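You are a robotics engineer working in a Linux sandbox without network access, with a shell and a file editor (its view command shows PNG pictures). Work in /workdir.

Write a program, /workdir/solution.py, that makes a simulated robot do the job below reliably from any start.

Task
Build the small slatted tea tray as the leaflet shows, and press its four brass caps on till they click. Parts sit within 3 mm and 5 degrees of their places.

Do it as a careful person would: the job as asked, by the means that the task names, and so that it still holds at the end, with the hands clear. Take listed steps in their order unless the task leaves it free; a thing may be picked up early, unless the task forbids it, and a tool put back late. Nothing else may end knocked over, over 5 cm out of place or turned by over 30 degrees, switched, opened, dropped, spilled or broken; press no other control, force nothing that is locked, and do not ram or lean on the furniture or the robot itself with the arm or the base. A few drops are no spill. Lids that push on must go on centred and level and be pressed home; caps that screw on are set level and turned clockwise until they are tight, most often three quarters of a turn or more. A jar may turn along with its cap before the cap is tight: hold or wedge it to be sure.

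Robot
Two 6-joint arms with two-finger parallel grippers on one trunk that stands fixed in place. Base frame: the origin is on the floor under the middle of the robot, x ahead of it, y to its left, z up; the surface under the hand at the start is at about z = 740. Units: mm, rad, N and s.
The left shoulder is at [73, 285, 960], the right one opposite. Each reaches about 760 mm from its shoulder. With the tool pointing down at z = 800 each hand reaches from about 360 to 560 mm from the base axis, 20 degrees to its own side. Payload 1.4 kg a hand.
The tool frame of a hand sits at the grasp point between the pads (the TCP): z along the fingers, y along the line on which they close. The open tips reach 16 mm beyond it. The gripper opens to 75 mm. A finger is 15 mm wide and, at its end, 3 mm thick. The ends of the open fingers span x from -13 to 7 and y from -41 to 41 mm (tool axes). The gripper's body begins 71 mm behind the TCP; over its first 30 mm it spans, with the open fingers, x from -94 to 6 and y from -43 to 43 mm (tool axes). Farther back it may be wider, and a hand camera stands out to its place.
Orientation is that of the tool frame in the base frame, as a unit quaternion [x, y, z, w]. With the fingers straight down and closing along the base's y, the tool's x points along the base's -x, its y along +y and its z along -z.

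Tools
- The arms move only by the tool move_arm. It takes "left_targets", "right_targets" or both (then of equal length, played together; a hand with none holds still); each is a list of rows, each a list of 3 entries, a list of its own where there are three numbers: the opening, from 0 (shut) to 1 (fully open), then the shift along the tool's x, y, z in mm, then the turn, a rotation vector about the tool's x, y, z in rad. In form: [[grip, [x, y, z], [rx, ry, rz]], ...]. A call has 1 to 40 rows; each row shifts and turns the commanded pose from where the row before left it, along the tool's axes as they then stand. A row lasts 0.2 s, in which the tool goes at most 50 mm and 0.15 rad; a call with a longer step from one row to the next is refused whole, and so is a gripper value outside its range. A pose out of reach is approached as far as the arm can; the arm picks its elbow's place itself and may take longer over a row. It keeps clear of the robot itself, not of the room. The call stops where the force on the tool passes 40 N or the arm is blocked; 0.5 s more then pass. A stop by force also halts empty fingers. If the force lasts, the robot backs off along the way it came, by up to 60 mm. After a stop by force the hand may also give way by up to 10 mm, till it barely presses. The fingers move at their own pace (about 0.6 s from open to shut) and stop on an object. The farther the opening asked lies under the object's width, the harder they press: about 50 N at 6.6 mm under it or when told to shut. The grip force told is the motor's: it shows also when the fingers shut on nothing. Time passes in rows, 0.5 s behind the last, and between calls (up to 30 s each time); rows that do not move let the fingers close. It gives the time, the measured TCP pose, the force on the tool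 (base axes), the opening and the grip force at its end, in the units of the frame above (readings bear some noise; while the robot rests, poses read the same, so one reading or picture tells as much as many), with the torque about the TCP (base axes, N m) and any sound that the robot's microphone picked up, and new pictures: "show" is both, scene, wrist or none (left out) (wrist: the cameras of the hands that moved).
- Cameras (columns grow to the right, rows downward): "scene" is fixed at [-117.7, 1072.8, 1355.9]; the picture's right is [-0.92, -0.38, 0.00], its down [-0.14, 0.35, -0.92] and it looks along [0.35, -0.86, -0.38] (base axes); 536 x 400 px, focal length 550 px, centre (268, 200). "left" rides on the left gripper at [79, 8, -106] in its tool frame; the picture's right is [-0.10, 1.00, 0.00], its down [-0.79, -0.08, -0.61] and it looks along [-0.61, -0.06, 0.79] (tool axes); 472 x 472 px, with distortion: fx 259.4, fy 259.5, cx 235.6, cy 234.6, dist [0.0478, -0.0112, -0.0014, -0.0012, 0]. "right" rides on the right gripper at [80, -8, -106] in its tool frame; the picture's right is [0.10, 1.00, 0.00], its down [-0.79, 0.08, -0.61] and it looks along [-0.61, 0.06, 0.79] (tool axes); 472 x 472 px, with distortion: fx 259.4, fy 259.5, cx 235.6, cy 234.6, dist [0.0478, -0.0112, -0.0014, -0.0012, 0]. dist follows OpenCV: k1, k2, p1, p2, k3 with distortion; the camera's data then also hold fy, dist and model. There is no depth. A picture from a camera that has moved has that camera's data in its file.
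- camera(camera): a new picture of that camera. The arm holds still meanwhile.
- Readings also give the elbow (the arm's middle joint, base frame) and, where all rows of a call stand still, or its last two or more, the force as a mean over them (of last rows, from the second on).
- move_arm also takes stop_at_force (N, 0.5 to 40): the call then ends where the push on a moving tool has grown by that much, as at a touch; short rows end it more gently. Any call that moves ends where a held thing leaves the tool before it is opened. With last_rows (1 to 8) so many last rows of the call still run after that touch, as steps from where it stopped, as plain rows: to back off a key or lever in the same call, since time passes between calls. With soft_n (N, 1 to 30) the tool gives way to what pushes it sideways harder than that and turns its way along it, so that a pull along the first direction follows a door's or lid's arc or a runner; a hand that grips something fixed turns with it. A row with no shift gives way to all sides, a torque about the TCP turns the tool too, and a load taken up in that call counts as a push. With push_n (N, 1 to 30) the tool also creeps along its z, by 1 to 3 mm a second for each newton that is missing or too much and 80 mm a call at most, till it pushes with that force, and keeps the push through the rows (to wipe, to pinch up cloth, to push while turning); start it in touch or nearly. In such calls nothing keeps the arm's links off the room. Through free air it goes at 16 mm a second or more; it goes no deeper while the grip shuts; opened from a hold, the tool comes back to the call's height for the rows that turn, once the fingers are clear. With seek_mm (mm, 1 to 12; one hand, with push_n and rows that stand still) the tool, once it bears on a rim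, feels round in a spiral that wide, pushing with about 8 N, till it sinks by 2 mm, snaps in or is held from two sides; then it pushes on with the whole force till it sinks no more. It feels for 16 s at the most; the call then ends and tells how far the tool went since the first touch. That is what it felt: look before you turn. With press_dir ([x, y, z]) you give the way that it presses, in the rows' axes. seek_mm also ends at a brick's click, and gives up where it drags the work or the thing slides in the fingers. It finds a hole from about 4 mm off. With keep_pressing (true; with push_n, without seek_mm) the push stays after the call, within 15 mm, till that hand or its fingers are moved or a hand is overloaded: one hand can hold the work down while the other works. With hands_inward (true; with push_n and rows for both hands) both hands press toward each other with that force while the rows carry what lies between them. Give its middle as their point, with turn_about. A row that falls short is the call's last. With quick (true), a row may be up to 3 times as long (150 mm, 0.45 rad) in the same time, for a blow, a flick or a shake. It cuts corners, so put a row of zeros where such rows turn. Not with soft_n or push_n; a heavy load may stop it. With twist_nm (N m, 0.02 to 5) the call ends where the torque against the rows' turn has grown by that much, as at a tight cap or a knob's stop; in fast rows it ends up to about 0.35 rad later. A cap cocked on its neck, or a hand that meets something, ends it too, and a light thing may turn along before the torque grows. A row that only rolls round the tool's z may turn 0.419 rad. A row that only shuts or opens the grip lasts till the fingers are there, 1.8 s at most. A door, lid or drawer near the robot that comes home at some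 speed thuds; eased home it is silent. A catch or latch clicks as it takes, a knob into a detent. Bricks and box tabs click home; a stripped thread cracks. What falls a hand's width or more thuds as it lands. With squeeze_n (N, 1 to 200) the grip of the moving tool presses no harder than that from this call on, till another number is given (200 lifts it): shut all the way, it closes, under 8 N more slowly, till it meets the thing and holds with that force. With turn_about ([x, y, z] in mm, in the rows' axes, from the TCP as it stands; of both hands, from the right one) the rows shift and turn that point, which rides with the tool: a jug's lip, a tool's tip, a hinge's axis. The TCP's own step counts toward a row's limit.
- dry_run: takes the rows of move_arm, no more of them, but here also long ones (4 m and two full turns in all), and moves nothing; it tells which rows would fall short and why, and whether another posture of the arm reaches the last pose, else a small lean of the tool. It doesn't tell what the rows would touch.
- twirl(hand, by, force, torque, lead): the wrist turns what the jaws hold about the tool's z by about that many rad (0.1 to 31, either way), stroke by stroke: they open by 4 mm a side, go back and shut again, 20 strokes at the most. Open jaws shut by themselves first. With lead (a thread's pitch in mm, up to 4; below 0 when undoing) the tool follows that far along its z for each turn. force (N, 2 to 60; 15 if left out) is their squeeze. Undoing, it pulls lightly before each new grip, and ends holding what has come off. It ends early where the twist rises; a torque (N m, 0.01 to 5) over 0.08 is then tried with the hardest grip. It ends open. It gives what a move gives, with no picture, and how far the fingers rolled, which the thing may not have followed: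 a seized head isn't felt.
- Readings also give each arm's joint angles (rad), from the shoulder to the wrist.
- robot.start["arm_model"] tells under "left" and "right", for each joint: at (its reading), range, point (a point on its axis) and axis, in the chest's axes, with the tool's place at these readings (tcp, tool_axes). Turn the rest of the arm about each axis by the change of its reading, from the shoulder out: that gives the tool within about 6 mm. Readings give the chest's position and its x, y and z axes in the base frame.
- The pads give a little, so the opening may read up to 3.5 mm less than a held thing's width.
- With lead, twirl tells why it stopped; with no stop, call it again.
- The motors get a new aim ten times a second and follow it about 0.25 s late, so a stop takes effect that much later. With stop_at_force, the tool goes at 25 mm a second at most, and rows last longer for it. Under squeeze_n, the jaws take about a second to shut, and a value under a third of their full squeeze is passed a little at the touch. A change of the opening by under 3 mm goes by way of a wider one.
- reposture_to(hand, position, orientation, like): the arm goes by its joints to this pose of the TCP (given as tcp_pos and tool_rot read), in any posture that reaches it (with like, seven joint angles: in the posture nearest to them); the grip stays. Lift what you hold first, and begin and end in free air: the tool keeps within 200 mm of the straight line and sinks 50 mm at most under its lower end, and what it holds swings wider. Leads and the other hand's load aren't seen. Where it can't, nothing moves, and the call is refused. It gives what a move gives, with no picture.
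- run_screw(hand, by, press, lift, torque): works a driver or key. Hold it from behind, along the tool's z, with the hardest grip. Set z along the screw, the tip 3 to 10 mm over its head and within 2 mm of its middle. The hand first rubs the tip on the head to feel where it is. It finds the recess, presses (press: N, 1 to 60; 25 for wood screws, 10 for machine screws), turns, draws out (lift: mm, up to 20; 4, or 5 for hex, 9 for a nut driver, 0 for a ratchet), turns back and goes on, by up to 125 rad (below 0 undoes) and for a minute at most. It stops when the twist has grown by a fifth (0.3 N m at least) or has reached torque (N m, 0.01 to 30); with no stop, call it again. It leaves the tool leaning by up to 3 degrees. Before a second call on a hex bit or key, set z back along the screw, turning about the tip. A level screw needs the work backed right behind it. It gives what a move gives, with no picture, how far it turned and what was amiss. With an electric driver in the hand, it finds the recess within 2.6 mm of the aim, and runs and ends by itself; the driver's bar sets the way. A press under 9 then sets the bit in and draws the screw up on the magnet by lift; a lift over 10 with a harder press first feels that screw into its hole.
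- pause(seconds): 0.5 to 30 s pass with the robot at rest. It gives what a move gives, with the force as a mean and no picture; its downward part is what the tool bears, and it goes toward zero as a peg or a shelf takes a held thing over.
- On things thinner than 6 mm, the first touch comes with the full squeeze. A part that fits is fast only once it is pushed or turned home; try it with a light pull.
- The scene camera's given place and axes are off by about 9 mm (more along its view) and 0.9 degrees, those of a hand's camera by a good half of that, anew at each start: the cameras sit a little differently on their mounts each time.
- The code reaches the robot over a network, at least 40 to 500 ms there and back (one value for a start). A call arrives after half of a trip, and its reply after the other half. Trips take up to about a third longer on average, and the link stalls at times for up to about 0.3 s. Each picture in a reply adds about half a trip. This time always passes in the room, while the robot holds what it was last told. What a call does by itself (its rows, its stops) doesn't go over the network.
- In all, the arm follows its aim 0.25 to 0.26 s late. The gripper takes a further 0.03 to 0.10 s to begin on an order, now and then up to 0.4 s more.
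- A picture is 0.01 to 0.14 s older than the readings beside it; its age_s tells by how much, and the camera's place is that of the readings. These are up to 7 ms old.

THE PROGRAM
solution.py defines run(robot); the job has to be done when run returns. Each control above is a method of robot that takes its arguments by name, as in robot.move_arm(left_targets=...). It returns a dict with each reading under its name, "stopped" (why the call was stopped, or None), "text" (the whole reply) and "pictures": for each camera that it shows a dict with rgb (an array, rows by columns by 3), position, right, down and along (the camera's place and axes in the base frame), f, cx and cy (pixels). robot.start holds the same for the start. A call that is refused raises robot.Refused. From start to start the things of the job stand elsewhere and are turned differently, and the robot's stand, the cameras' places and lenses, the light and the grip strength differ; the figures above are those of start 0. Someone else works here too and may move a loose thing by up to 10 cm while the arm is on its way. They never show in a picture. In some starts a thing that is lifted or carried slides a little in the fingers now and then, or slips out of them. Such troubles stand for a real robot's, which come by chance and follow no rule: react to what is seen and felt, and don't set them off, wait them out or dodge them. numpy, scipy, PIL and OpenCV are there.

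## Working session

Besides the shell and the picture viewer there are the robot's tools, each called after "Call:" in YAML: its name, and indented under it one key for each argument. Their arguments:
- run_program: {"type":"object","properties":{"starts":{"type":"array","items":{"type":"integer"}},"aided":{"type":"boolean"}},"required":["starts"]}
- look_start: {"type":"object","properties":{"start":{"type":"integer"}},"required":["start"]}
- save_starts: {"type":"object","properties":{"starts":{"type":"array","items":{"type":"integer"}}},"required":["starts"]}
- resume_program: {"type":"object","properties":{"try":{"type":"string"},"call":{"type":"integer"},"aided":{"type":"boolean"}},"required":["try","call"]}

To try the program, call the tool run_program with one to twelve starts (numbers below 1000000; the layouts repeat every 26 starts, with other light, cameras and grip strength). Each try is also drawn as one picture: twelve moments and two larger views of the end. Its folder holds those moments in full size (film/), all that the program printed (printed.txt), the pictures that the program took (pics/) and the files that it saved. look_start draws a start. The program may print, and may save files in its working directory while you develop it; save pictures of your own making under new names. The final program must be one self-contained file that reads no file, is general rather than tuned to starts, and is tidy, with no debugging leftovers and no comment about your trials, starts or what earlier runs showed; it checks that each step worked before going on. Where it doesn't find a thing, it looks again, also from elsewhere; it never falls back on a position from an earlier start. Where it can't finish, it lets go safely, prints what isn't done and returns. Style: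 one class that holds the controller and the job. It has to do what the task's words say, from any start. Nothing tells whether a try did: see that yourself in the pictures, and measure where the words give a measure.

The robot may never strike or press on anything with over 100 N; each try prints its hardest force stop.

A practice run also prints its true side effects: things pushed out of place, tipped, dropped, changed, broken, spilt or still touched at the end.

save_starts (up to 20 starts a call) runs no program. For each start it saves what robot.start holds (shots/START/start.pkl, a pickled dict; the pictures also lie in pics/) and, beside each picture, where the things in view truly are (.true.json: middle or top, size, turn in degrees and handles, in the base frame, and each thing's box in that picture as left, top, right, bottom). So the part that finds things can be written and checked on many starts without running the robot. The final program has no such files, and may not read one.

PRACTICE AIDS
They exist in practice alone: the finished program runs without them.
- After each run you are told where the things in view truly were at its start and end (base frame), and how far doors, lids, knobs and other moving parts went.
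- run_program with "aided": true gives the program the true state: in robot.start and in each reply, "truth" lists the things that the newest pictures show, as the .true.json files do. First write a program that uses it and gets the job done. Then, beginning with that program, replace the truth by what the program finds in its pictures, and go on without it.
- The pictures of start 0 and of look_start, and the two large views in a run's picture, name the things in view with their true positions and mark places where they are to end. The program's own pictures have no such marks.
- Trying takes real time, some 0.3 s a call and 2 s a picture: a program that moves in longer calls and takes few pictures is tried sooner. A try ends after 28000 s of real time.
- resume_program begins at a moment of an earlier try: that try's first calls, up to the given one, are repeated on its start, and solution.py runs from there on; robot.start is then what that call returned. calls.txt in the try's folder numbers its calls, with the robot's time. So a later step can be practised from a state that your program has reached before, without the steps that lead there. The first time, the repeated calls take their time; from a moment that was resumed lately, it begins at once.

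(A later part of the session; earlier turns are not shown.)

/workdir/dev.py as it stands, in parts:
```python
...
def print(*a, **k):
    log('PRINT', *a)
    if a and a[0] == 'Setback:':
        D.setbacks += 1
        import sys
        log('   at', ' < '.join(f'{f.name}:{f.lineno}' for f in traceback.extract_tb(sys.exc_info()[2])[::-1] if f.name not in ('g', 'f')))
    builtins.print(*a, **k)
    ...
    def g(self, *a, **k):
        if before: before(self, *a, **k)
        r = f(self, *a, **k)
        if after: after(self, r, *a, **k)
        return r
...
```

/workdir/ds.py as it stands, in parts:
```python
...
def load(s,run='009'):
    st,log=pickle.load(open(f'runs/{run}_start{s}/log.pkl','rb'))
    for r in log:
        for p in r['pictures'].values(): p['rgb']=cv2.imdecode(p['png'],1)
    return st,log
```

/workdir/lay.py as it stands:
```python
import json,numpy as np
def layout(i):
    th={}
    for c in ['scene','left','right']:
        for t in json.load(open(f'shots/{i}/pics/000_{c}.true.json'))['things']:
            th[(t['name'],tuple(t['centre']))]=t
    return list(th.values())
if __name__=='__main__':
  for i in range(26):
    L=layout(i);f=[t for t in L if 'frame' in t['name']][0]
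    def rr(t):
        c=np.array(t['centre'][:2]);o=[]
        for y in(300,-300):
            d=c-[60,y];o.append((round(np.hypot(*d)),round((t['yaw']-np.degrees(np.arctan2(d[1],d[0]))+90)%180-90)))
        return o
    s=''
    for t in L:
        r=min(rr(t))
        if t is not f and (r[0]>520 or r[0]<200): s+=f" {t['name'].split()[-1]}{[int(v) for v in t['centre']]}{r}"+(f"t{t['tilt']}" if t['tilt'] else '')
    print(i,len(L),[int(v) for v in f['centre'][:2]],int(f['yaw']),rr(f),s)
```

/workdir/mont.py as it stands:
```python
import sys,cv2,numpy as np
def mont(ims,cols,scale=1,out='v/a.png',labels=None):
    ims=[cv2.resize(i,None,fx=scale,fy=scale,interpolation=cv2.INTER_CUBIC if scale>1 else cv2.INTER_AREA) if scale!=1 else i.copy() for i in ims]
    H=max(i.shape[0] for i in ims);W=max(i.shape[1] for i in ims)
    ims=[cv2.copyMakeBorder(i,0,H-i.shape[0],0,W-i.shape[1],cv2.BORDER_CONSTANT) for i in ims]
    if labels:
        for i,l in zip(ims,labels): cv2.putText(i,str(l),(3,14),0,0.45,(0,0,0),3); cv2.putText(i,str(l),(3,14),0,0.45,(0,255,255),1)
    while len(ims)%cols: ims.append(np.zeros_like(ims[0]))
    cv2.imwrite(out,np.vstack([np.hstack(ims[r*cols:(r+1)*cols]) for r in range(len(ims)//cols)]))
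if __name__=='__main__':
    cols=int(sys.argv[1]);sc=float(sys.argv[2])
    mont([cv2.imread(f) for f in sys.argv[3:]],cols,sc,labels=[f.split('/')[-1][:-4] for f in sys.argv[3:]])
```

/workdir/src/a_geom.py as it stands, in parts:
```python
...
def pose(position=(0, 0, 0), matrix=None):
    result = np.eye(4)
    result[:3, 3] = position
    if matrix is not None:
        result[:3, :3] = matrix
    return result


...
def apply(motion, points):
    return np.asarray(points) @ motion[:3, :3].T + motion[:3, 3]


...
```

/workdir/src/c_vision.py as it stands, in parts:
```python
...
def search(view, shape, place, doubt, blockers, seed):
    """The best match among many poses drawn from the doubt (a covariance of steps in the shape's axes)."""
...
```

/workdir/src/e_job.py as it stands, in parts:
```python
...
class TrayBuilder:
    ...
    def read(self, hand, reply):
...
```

View /workdir/runs/030_start7/film.png

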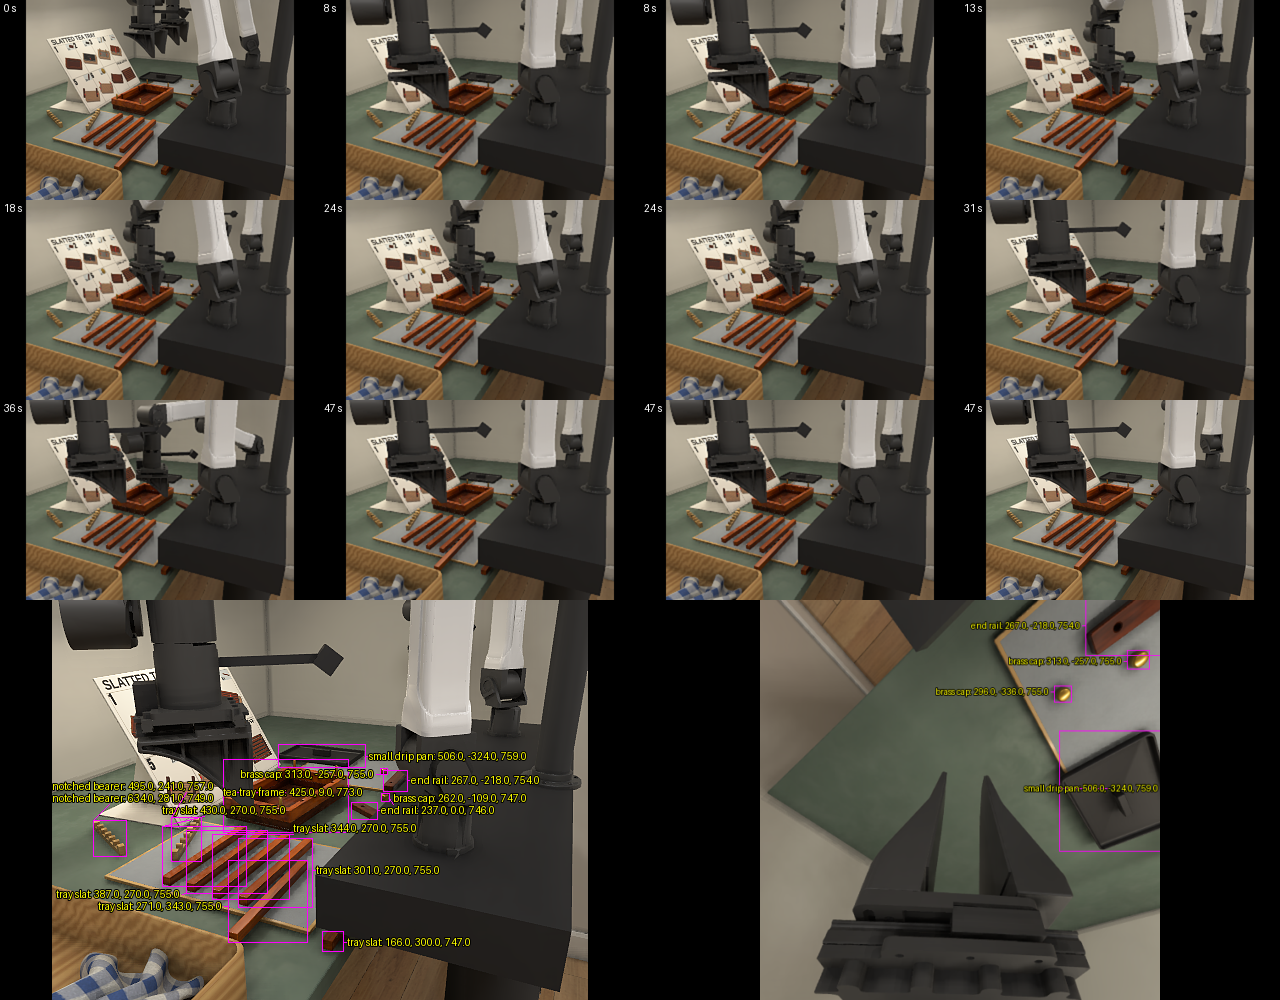

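```bash
cd /workdir; cat > t52.py <<'EOF'
exec(open('off.py').read());import re
S=[];OK=[]
for n,a,b,t,_ in pickle.load(open('runs/027_start7/body.pkl','rb')):
    m=re.search(r"fall short: row 8 \(row 8: the arm would meet the robot's body; short by ([\d.]+)",t)
    if m: S.append((n,pose(X*float(m[1]))@b,30))
    elif 'every' in t: OK.append((n,b,30))
for n,y,yaw,lean,side,b,t in pickle.load(open('runs/030_start7/body.pkl','rb')):
    m=re.search(r"row 3: the arm would meet the robot's body; short by ([\d.]+)",t)
    if m and 'row 2' not in t: S.append((n,pose(X*float(m[1]))@b,23))
def cloud(o):
    front=np.array([(5,3,14.3),(6,7.5,-14),(6,27,-61)]);back=np.array([(-8.4,1.5,11.4),(-30,5,-14),(-70,20,-61)])
    F=np.vstack([np.linspace(a,b,8) for l in(front,back) for a,b in zip(l,l[1:])]);F=np.vstack([(F+Y*o/2)*(1,s,1) for s in(1,-1)])
    B=[(x,y,z) for x in np.linspace(6,-94,8) for y in np.linspace(-43,43,7) for z in(-71,-86,-101)]
    C=[(x,y,z) for x,z in((50,-100),(73,-97),(96,-93),(110,-111)) for y in(-25,0,25)]
    return np.vstack([F,B,C])
def dist(P,Y0,z0=797,z1=857):
    d=np.stack([P[:,0]-165,abs(P[:,1])-Y0,abs(P[:,2]-(z0+z1)/2)-(z1-z0)/2],1)
    return np.linalg.norm(np.maximum(d,0),axis=1)+np.minimum(d.max(1),0)
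np.set_printoptions(precision=1)
if __name__=='__main__':
  for Y0 in(380,390,400,410,420,440):
    G=np.array([dist(apply(T,cloud(o)),Y0).min() for n,T,o in S if abs(T[1,3])>330]);H=np.array([min(dist(apply(pose(X*d)@T,cloud(o)),Y0).min() for d in range(0,200,10)) for n,T,o in OK])
    print(Y0,len(G),np.percentile(G,[0,5,25,50,75,90,100]),len(H),np.sort(H)[:6])
  rows=[]
  for n,T,o in S:
    P0=cloud(o);g=dist(apply(T,P0),400);i=g.argmin();rows.append((g[i],n,*T[:3,3],*P0[i],*apply(T,P0[i]),*T[:3,2]))
  rows=np.array(rows);rows=rows[np.argsort(-rows[:,0])];print(len(rows),np.percentile(rows[:,0],[0,5,25,50,75,90,100]));print(rows[:22]);print(rows[-6:])
EOF
python3 t52.py
```

```text
380 68 [-14.2  -2.1   3.4   9.9  22.7  43.5  74.6] 50 [4.  4.3 4.6 5.9 6.  6.6]
390 68 [-14.2  -3.8   2.5   7.9  20.   35.3  68.6] 50 [4.  4.3 4.6 5.9 6.  6.6]
400 68 [-14.2  -3.8   2.2   6.2  14.3  27.8  68.6] 50 [-4.9  4.3  4.6  5.9  6.   6.6]
410 68 [-14.2  -5.3   1.5   4.6  11.5  21.   68.6] 50 [-9.3  2.1  4.3  4.6  5.9  6. ]
420 68 [-14.2  -7.2   1.3   3.1   8.1  16.3  68.6] 50 [-9.3  0.6  1.4  4.3  4.6  5.9]
440 68 [-14.2 -10.4   0.4   2.1   4.3  11.3  68.6] 50 [-9.3 -7.9 -1.6 -0.3  4.3  4.6]
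379 [-16.4  -9.7  -0.3   1.5   3.7  13.6  68.6]
[[  68.6    0.   248.   369.   882.7   96.    25.   -93.   119.   366.3  925.6    0.4   -0.2   -0.9]
 [  58.9    1.   260.  -326.   874.4   96.    25.   -93.   137.3 -284.5  915.9    0.3   -0.5   -0.8]
 [  58.3    0.   140.   482.7  877.3   96.   -25.   -93.   144.4  352.2  915.3   -0.2    0.5   -0.9]
 [  55.7    0.   193.   452.7  885.3    5.4   19.9    2.2  175.2  451.9  874.6    0.4    0.2   -0.9]
 [  54.8    0.   235.   240.6  864.3   96.   -25.   -93.   110.9  211.9  911.8    0.3    0.3   -0.9]
 [  43.9    1.   215.  -305.4  899.5    5.    18.    14.3  201.5 -311.7  881.2    0.2   -0.7   -0.7]
 [  43.6    1.   234.  -256.3  860.8    6.    30.9  -34.1  198.4 -238.8  885.     0.4    0.1   -0.9]
 [  41.8    1.   212.  -275.1  896.4    5.3   19.3    6.2  198.6 -268.4  881.8    0.5   -0.1   -0.9]
 [  41.5    1.   227.  -229.   837.9    6.   -39.2  -54.3  204.4 -283.6  870.     0.1    0.4   -0.9]
 [  35.9    1.   138.  -479.2  794.6  -64.3   32.9  -54.3  174.  -434.   864.    -0.2    0.4   -0.9]
 [  32.9    0.   209.   406.2  761.6  -30.    20.   -14.   177.5  422.7  776.8   -0.2   -0.5   -0.8]
 [  31.8    1.   320.   228.9  752.4  110.    25.  -111.   164.1  252.7  765.2    0.7    0.1   -0.7]
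 [  29.5    0.   209.   409.3  828.5    6.    30.9  -34.1  177.7  426.6  858.1    0.2    0.1   -1. ]
 [  28.5    1.   243.  -330.9  856.2    6.    43.   -71.   189.7 -268.8  871.3    0.4   -0.7   -0.6]
 [  27.7    0.   162.   302.6  899.8   -8.4   16.5   11.4  169.2  316.2  884.4   -0.3   -0.1   -1. ]
 [  27.5    1.   188.  -433.2  824.2    5.   -18.    14.3  167.6 -427.3  814.    -0.1    0.4   -0.9]
 [  26.4    0.   190.   435.8  753.1    6.   -30.9  -34.1  171.6  425.4  794.4    0.2   -0.5   -0.9]
 [  25.8    0.   227.   383.1  810.8  -41.4   24.3  -27.4  186.5  414.4  831.6   -0.2   -0.7   -0.6]
 [  25.2    1.   182.  -438.8  866.1    5.6  -20.6   -1.9  166.7 -424.8  860.6    0.4   -0.1   -0.9]
 [  25.1    1.   217.  -405.5  801.8  -23.8  -19.    -6.7  186.7 -412.6  804.    -0.     0.7   -0.7]
 [  23.5    1.   314.   120.6  753.9  110.    25.  -111.   157.3  110.2  773.5    0.6    0.2   -0.8]
 [  23.4    1.   152.  -313.9  897.6   -8.4   16.5   11.4  160.3 -303.6  880.4   -0.4   -0.1   -0.9]]
[[ -13.9    0.   252.   -38.4  822.1   96.   -25.   -93.   151.1   51.6  836.6    0.8   -0.1   -0.6]
 [ -14.1    0.   243.    85.2  760.7  110.    25.  -111.   150.9  -25.7  826.1   -0.1    0.6   -0.8]
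 [ -14.2    0.   233.   470.   756.3  110.    25.  -111.   150.8  353.7  825.4   -0.1    0.6   -0.8]
 [ -14.2    1.   287.   124.6  820.5  110.    25.  -111.   150.8   45.6  835.9    0.5    0.3   -0.8]
 [ -16.     0.   246.    49.6  763.4  110.   -25.  -111.   144.3  142.8  841.    -0.1   -0.6   -0.8]
 [ -16.4    0.   226.  -123.3  816.2   96.   -25.   -93.   144.   -17.6  840.6    0.3   -0.5   -0.8]]
```

```bash
cd /workdir && ls && cat mk.sh && cat opts.py && wc -l src/*.py
```

```text
allmock.sh
base.py
boards_0.pkl
cal009.pkl
dev.py
dev_old.py
devbase.py
ds.py
e1.py
e2.py
e3.py
e4.py
ed.py
ev.pkl
exp2.py
exp3.py
exp4.py
exp5.py
fit0.py
held.pkl
kin.py
lay.py
lg.sh
m1.pkl
m1.py
m2.py
m3.py
m4.py
m5.py
m_a.txt
m_b.txt
meas.pkl
mem.txt
mk.sh
mock.py
mont.py
o1.py
o1.txt
o2.py
o2.txt
o3.py
o4.py
o5.py
o6.py
o7.py
o8.py
off.py
opts.py
p1.py
p2.py
p3.py
p4.py
picks.pkl
pics
plot.py
plotlay.py
runs
rv.py
sg.pkl
shots
solution.py
src
src_ctx5
src_ctx6
src_ctx7
src_ctx8
start0
t1.py
t10.py
t11.py
t12.py
t13.py
t14.py
t15.py
t16.py
t17.py
t18.py
t19.py
t2.py
t20.py
t21.py
t22.py
t23.py
t24.py
t25.py
t26.py
t27.py
t28.py
t29.py
t3.py
t30.py
t31.py
t32.py
t33.py
t34.py
t35.py
t36.py
t37.py
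t38.py
t39.py
t4.py
t40.py
t41.py
t42.py
t43.py
t44.py
t45.py
t46.py
t47.py
t48.py
t49.py
t5.py
t50.py
t51.py
t52.py
t6.py
t7.py
t8.py
t9.py
v
vd.py
vis0.py
world.py
#!/bin/bash
# mk.sh [opts.py] : dev build ; mk.sh final : final build
cd /workdir
if [ "$1" = final ]; then cat src/[a-e]_*.py > solution.py; else cat src/[a-e]_*.py dev.py ${1:-opts.py} > solution.py; fi
python3 -c "import ast;ast.parse(open('solution.py').read())" && wc -l solution.py
OPTS=dict(setbacks=5)
   164 src/a_geom.py
   178 src/b_shapes.py
   529 src/c_vision.py
   263 src/d_grips.py
   879 src/e_job.py
  2013 total
```

```bash
cd /workdir && cat src/d_grips.py
```

```text
# ---------------------------------------------------------------- grips and seats

TABLE, FULL_OPENING = 740.0, 75.0
STAND_FRONT, STAND_HEIGHT = 165.0, 845.0
PAD = np.array([0.0, 0.0, 9.0])
LEANS = np.radians(np.arange(-36, 43, 6))
SIDES = np.radians([0] + [sign * side for side in (8, 16, 24, 28, 32, 36, 44) for sign in (1, -1)])

# Where the pads may take a part: x, y, the turn of the tool, the width there, the tips' height, and a price.
HOLDS = {'frame': [(x, y, 0, 12, 30, 0) for x in (-30, 0, 30) for y in (-70, 70)]
         + [(x, 0, ROUND, 14, 30, 0.5) for x in (-107, 107)],
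         'pan': [(0, 0, 0, 12, 8, 0), (0, 0, ROUND, 50, 8, 0.3)],
         'bearer': [(0, 0, 0, 10, 5, 0), (-21, 0, 0, 10, 5, 0.2), (-42, 0, 0, 10, 5, 1), (21, 0, 0, 10, 5, 2),
                    (-60, 0, 0, 10, 4, 8)],
         'slat': [(-25, 0, 0, 14, 7, 0), (-40, 0, 0, 14, 7, 0.5), (-75, 0, 0, 14, 7, 2.5), (0, 0, 0, 14, 7, 1.5),
                  (35, 0, 0, 14, 7, 4)],
         'rail': [(0, 0, 0, 24, 3, 0), (-20, 0, 0, 24, 3, 0.4), (20, 0, 0, 24, 3, 1)],
         'cap': [(0, 0, 0, 16, 4.8, 0)],
         'fallen bearer': [(0, 7, ROUND, 6, 1.5, 0), (0, 7, -ROUND, 6, 1.5, 0)]
         + [(x, 0, turn, 18, 2, 0) for x in (-40, 0, 40) for turn in (0, np.pi)],
         'fallen cap': [(2, 0, 0, 16, 2, 0), (2, 0, np.pi, 16, 2, 0)],
         'upturned cap': [(0, 0, 0, 16, 3, 0)]}


def hand_points(opening):
    """Points on the finger tips, and on the rest of the hand, in the tool's axes."""
    tips = [(5, 1.5, 14.3), (-8.4, 1.5, 11.4), (6, 5, 0), (-18, 3, 0)]
    fingers = [(6, 7.5, -14), (-30, 5, -14), (6, 16, -36), (-22, 13, -36), (-49, 10, -36), (6, 27, -61), (-32, 24, -61),
               (-70, 20, -61)]
    tips, fingers = [np.vstack([(np.array(points) + Y * opening / 2) * (1, sign, 1) for sign in (1, -1)])
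                     for points in (tips, fingers)]
    body = [(x, y, -71) for x in (6, -27, -61, -94) for y in (-50, -17, 17, 50)]
    body += [(x, y, z) for x in (6, -94) for y in (-50, 50) for z in (-100, -130)]
    camera = [(x, y, z) for x, z in ((50, -100), (96, -93), (110, -111)) for y in (-30, 0, 30)]
    return tips, np.vstack([fingers, body, camera])


def jaws(width, height, side):
    """Where the open pads stand on their line, counted from the middle of a part's foot, and how much of it they catch.

    With a lean to the side, the lower finger comes down right beside the part so that the upper one gets over it.
    """
    sine, cosine = abs(np.sin(side)), np.cos(side)
    gap = 7 - 14 * sine
    low, high = 1.6 * sine - (width / 2 + gap) * cosine, width / 2 * cosine + (height - 5) * sine + 7
    return Record(middle=(low + high) / 2, opening=high - low, catch=(height - 1.6) * cosine - (width + max(gap, 0)) * sine)


def gripping_pose(x, y, turn, width, tip_height, height, lean, side):
    """The tool's pose in the axes of a part. With a lean to the side the part rolls into the closing pads."""
    span, attitude = jaws(width, height, side), rotation(rotation(Z * turn)[:, 0] * side) @ tool_attitude(turn, lean)
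    lowest = (hand_points(span.opening)[0] @ attitude.T)[:, 2].min()
    offset = np.r_[-(attitude @ PAD)[:2], max(tip_height - 16 * abs(np.sin(side)), 1) - lowest]
    closing = attitude[:, 1] * np.sign(attitude[2, 1])
    level = closing * (1, 1, 0)
    return pose(offset + (x, y, 0) + level * (span.middle - offset @ closing) / np.cos(side) ** 2, attitude)


def grips_of(kind):
    """All grips on a kind of part. Their tool poses are indexed by grip, lean to the side, and turn of the part.

    A part that lies the wrong way is turned with a grip that leans far one way now, and the other way afterwards.
    """
    count = 24 if SHAPES[kind].axis[2] ** 2 > 0.5 else 1 if kind in TURNED else 2
    turns = np.array([flat_pose(0, 0, 0, yaw) for yaw in np.arange(count) * 2 * np.pi / count])
    sides, height = SIDES[:1] if kind in ('frame', 'pan') else SIDES, SIZES[kind][2]
    holds = [(hold, lean) for hold in HOLDS[kind] for lean in LEANS]
    tools = np.array([[turns @ gripping_pose(*hold[:5], height, lean, side) for side in sides] for hold, lean in holds])
    catches = np.array([[jaws(hold[3], height, side).catch for side in sides] for hold, _ in holds])
    grips = Record(tools=tools, turns=turns, widths=np.array([hold[3] for hold, _ in holds], float),
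                   side_prices=np.where(catches > 1.5, (sides / 0.2) ** 2 + 6 * ramp(catches, 5, 1.5) ** 2, np.inf),
                   prices=np.array([hold[5] + ((lean - 0.05) / 0.4) ** 2 + 3 * max(lean, 0) * (kind == 'cap')
                                    for hold, lean in holds]))
    if kind in TURNED:
        after = (inverse(TURNED[kind][1]) @ tools[:, 0, 0])[:, 2, :3]
        lean = np.arctan2(-after[:, 0], -after[:, 2])
        excess = np.maximum(lean - LEANS[-1], LEANS[0] - lean)
        grips.turning = np.where((excess < 0.35) & (np.abs(after[:, 1]) < 0.1), (excess / 0.15) ** 2, np.inf)
    return grips


GRIPS = {kind: grips_of(kind) for kind in HOLDS}


def make_seats():
    """The places of the parts in the frame, in the leaflet's order; entry is how far above its seat a part goes in.

    The outer slats come first: between the wall and a neighbour there is no room to open the fingers.
    """
    seats = [('pan', 0, 0, 7.5, 0, 38.5)]
    seats += [('bearer', x, 0, 23, ROUND, 23) for x in (POCKET_X, -POCKET_X)]
    seats += [('slat', 0, y, 32, 0, 14) for y in np.array([-2.5, 2.5, -1.5, 1.5, -0.5, 0.5]) * SLAT_PITCH]
    seats += [('rail', x, 0, RIM_HEIGHT, ROUND, 20) for x in (PIN_X, -PIN_X)]
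    seats += [('cap', PIN_X * a, PIN_Y * b, RIM_HEIGHT + 12, 0, 8) for a, b in SIGNS]
    return [Record(kind=kind, place=flat_pose(x, y, z, yaw), entry=entry, filled=False, tries=0)
            for kind, x, y, z, yaw, entry in seats]


def tray_shape(seats):
    """The frame with the parts that are in it."""
    bare = SHAPES['frame']
    shapes = [bare] + [moved(SHAPES[seat.kind], seat.place) for seat in seats if seat.filled]
    return make_shape(bare.colour, [shape.pieces for shape in shapes if shape.colour == bare.colour],
                      np.vstack([shape.boxes for shape in shapes]), vivid=bare.vivid)


# The ways in which a part seen from afar may turn out to lie, each with a turn about the vertical.
LIES = {'cap': [('cap', 0), ('upturned cap', 0)] + [('fallen cap', yaw) for yaw in np.arange(12) * np.pi / 6],
        'bearer': [('bearer', 0), ('fallen bearer', 0), ('fallen bearer', np.pi)]}


def plain_kind(kind):
    return kind.split()[-1]


# How a part is felt into its seat, stage by stage. One bottom corner, the toe, leads. A stage gives the toe's offset
# from the seat's mouth (along, across, up), the part's roll and pitch in degrees, the force that the toe is to exert
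# (along, across, up) and that of the other end (across, up). A tilted part has room to spare in a tight opening.
STIR = [(x, y, -2, 0, 0, 0, 0, -0.4, 0, -0.4) for x, y in ((0, 0), (2.5, 0), (0, 2.5), (-3, 0), (0, -2.5), (2.5, 0), (0, 0))]
ENTRIES = {'pan': [(-6, -6, -6, 7, 9, 0, 0, 0, 0, 0),
                   (2, -6, -6, 7, 8, 0.7, 0, 0, 0, 0),
                   (2, -5, -6, 7, 0, 0.7, 0, 0, 0, 0),
                   (0, 2, -6, 6, 0, 0, 0.5, 0, 0.5, 0),
                   (0, 2, -7, 0, 0, 0, 0.5, -0.3, 0.5, -0.3),
                   (-2, 0, -10, 0, 0, 0, 0, -0.5, 0, -0.5),
                   (0, 0, -14, 0, 0, 0, 0, -0.5, 0, -0.5)],
           'bearer': [(-2.7, -3, -4.6, 20, 4, 0, 0, 0, 0, 0),
                      (-2.7, -3, -4.6, 20, 4, 0, 0, -0.7, 0, 0),
                      (1.5, -2.5, -4.6, 20, 4, 0, 0, -0.7, 0, 0),
                      (1.5, -2.5, -4.6, 20, 3, 1.7, 0, -0.7, 0, 0),
                      (1.5, -2.5, -4.6, 20, 0, 1.7, 0, -0.7, 0, -0.7),
                      (0.5, -0.5, -4.6, 20, 0, 0.7, 2.2, -0.8, 0.5, -0.8),
                      (0, -0.5, -4.6, 17, 0, 0.3, 0.7, -0.8, 2.4, -0.8),
                      (0, 0, -5, 12, 0, 0, 2, -0.8, 1, -0.8),
                      (0, 0, -5.5, 7, 0, 0, 1, -0.8, 2.2, -0.8),
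                      (0, 0, -7, 0, 0, 0, 1.2, -1, 1.2, -1),
                      (0, 0, -11, 0, 0, 0, 0, -0.7, 0, -0.7)],
           'slat': [(-8, 0, -9, 0, 10, 0, 0, 0, 0, 0),
                    (2, 0, -9, 0, 9, 0.7, 0, 0, 0, 0),
                    (3, 0, -8, 0, 3, 0.7, 0, -0.2, 0, 0),
                    (2, 0, -8, 0, -1, 0.7, 0, -0.2, 0, -0.3),
                    (0, 0, -8.5, 0, 0, 0, 0, -0.4, 0, -0.4),
                    (0, 2.5, -9, 0, 0, 0, 0.3, -0.4, 0.3, -0.4),
                    (0, -2.5, -10, 0, 0, 0, -0.3, -0.4, -0.3, -0.4),
                    (0, 0, -14, 0, 0, 0, 0, -0.8, 0, -0.8)],
           'rail': STIR + [(0, 0, -11, 0, 0, 0, 0, -0.7, 0, -0.7)],
           'cap': STIR + [(0, 0, -4, 0, 0, 0, 0, -0.8, 0, -0.8)]}
ENTERED = {'pan': 7.0, 'bearer': 5.5, 'slat': 10.0, 'rail': 5.5, 'cap': 2.0}

# After a miss, the aim is shifted in turn by these steps (along, across, up), as far as suits the part.
AIMS = np.array([(3.5, 0, -1.5), (-3.5, 0, 1.5), (0, 3, 0), (0, -3, 0), (6, 0, -2.5), (-6, 0, 2.5),
                 (3, 3, 0), (-3, -3, 0), (3, -3, 0), (-3, 3, 0)])
AIM_SHARES = {'pan': (0.5, 0.5, 1), 'bearer': (0.3, 0.3, 1), 'slat': (0, 0.7, 1), 'rail': (1, 0.7, 0), 'cap': (1, 1, 0)}


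def perches(seat):
    """The ways in which a part that was let go at its seat may lie: in it, with one end up, or with both."""
    return [seat.place @ pose(Z * (near + far) / 2, rotation(Y * (near - far) / SIZES[seat.kind][0]))
            for near, far in min(seat.entry, 24) * np.array([(0, 0), (1, 0), (0, 1), (0.7, 0.7)])]


def corners_of(kind):
    length, width, height = SIZES[kind]
    return np.vstack([rectangle(length / 2, width / 2, z) for z in (0, height)])


def outline_of(kind):
    corners = corners_of(kind)
    return np.vstack([np.linspace(a, b, 9) for a, b in zip(corners[:4], corners[[1, 2, 3, 0]])])


def levelled(place):
    return flat_pose(*place[:3, 3], heading(place))


def grasping_pose(place, tools):
    """The tool's poses for grips on a part that may lie aslant: level, at the part's height there."""
    return raised(levelled(place) @ tools, tools[..., :2, 3] @ place[2, :2])


def squared(hold, kind):
    """How a part that lay so in the tool's axes sits once the pads have closed on it."""
    height = SIZES[kind][2]
    middle, across = apply(hold, Z * height / 2), hold[1, :3]
    if len(GRIPS[kind].turns) > 2:
        hold = hold @ flat_pose(0, 0, 0, np.arctan2(-across[0], across[1]))
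    axis = hold[:3, np.abs(hold[1, :2]).argmax()]
    axis = axis * np.sign(axis[1])
    matrix = rotation(unit(np.cross(axis, Y)) * np.arccos(min(axis[1], 1))) @ hold[:3, :3]
    return pose(middle * (1, 0, 1) - matrix[:, 2] * height / 2, matrix)


def turned_about(point, turn):
    return pose(point, rotation(turn)) @ pose(-point)


def relief(ground, things):
    """How high everything on the table stands: as it is, and broadened for sparse points to be checked against."""
    fine = (TABLE + np.maximum(ground.boards * BOARD[2], ground.rise)).astype(np.float32)
    for thing in things:
        for bounds in thing.shape.boxes:
            corners = apply(thing.place, box_corners(bounds))
            outline = cv2.convexHull(np.round((corners[:, :2] - ground.low) / CELL).astype(np.int32))
            top = cv2.fillConvexPoly(np.zeros_like(fine), outline, float(corners[:, 2].max()))
            np.maximum(fine, top, out=fine)
    return Record(low=ground.low, fine=fine, broad=cv2.dilate(fine, disc(20)))


def clearance(heights, layer, tools, points):
    """How far the lowest of some points that ride with the tool stays above a layer of the relief."""
    points = riding(tools, points)
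    return (points[..., 2] - cells(heights, layer, points)).min(-1)


def stand_gap(hand, joints, points):
    """How far some points that ride with the tool stay ahead of the plate under the arms, as it is and as it reads."""
    plain = forward(hand.root, joints)
    points = np.concatenate([riding(plain, points), riding(tool_pose(hand, joints), points)], -2)
    x, y, z = np.moveaxis(points, -1, 0)
    front = STAND_FRONT + 14 * ramp(np.abs(np.abs(y) - 300), 90, 50)
    return (x - front + 2 * np.maximum(np.abs(z - STAND_HEIGHT) - 25, 0)).min(-1)


def resting(ground, kind, place):
    """The pose in which a part would rest at its place: flat, or with one end up on a board."""
    along = np.linspace(-0.48, 0.48, 24) * max(SIZES[kind][0] * (SIZES[kind][0] > 20), 2)
    levels = TABLE + BOARD[2] * cells(ground, ground.boards, apply(levelled(place), np.outer(along, X)))
    grades = (levels[12:] - levels[:12, None]) / (along[12:] - along[:12, None])
    middles = levels[12:] - grades * along[12:]
    tilt = rotation(-Y * grades.flat[middles.argmax()])
    return flat_pose(*place[:2, 3], middles.max(), heading(place)) @ pose(matrix=tilt)


def level_spots(ground, taken, kind, room, random, count=120):
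    """Some places where a part would lie flat, on the table or on a board, clear of the cells that are taken."""
    length, width, _ = SIZES[kind]
    x, y, yaw = random.uniform((STAND_FRONT + 40, -450, -np.pi), (580, 450, np.pi), (20000, 3)).T[..., None]
    along, across = np.reshape(np.meshgrid(*[np.linspace(-size / 2, size / 2, int(size / 12) + 2)
                                             for size in (length, width)]), (2, -1))
    points = np.stack([x + along * np.cos(yaw) - across * np.sin(yaw), y + along * np.sin(yaw) + across * np.cos(yaw)], -1)
    boards = cv2.blur(ground.boards.astype(np.float32), (11, 11))
    under = cells(ground, boards, points)
    level = (under.min(1) > 0.99) | (under.max(1) < 0.01)
    free = ~cells(ground, cv2.dilate(taken.astype(np.uint8), disc(2 * room)), points).any(1)
    return np.array([flat_pose(x[index, 0], y[index, 0], TABLE + BOARD[2] * under[index, 0], yaw[index, 0])
                     for index in np.flatnonzero(level & free)[:count]]).reshape(-1, 4, 4)


def sliding_ways(ground, start, random, count=40):
    """Some ways to slide the frame to the robot's front past the boards, each with the least gap on it."""
    length, width, _ = SIZES['frame']
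    walls = (ground.boards | ground.other | ~ground.table) & ~covered(ground, start, length + 4, width + 4)
    room, outline = cv2.distanceTransform((~walls).astype(np.uint8), cv2.DIST_L2, 3) * CELL, outline_of('frame')
    ways = []
    for x, y, turn in random.uniform((360, -90, -0.7), (490, 90, 0.7), (6000, 3)):
        goal = flat_pose(x, y, start[2, 3], heading(start) + turn)
        if len(ways) < count and cells(ground, room, apply(goal, outline)).min() > 0:
            way = between(start, goal, 7)
            ways.append((way, min(cells(ground, room, apply(place, outline)).min() for place in way[1:])))
            ways = [(way, gap) for way, gap in ways if gap > 0]
    return ways
```

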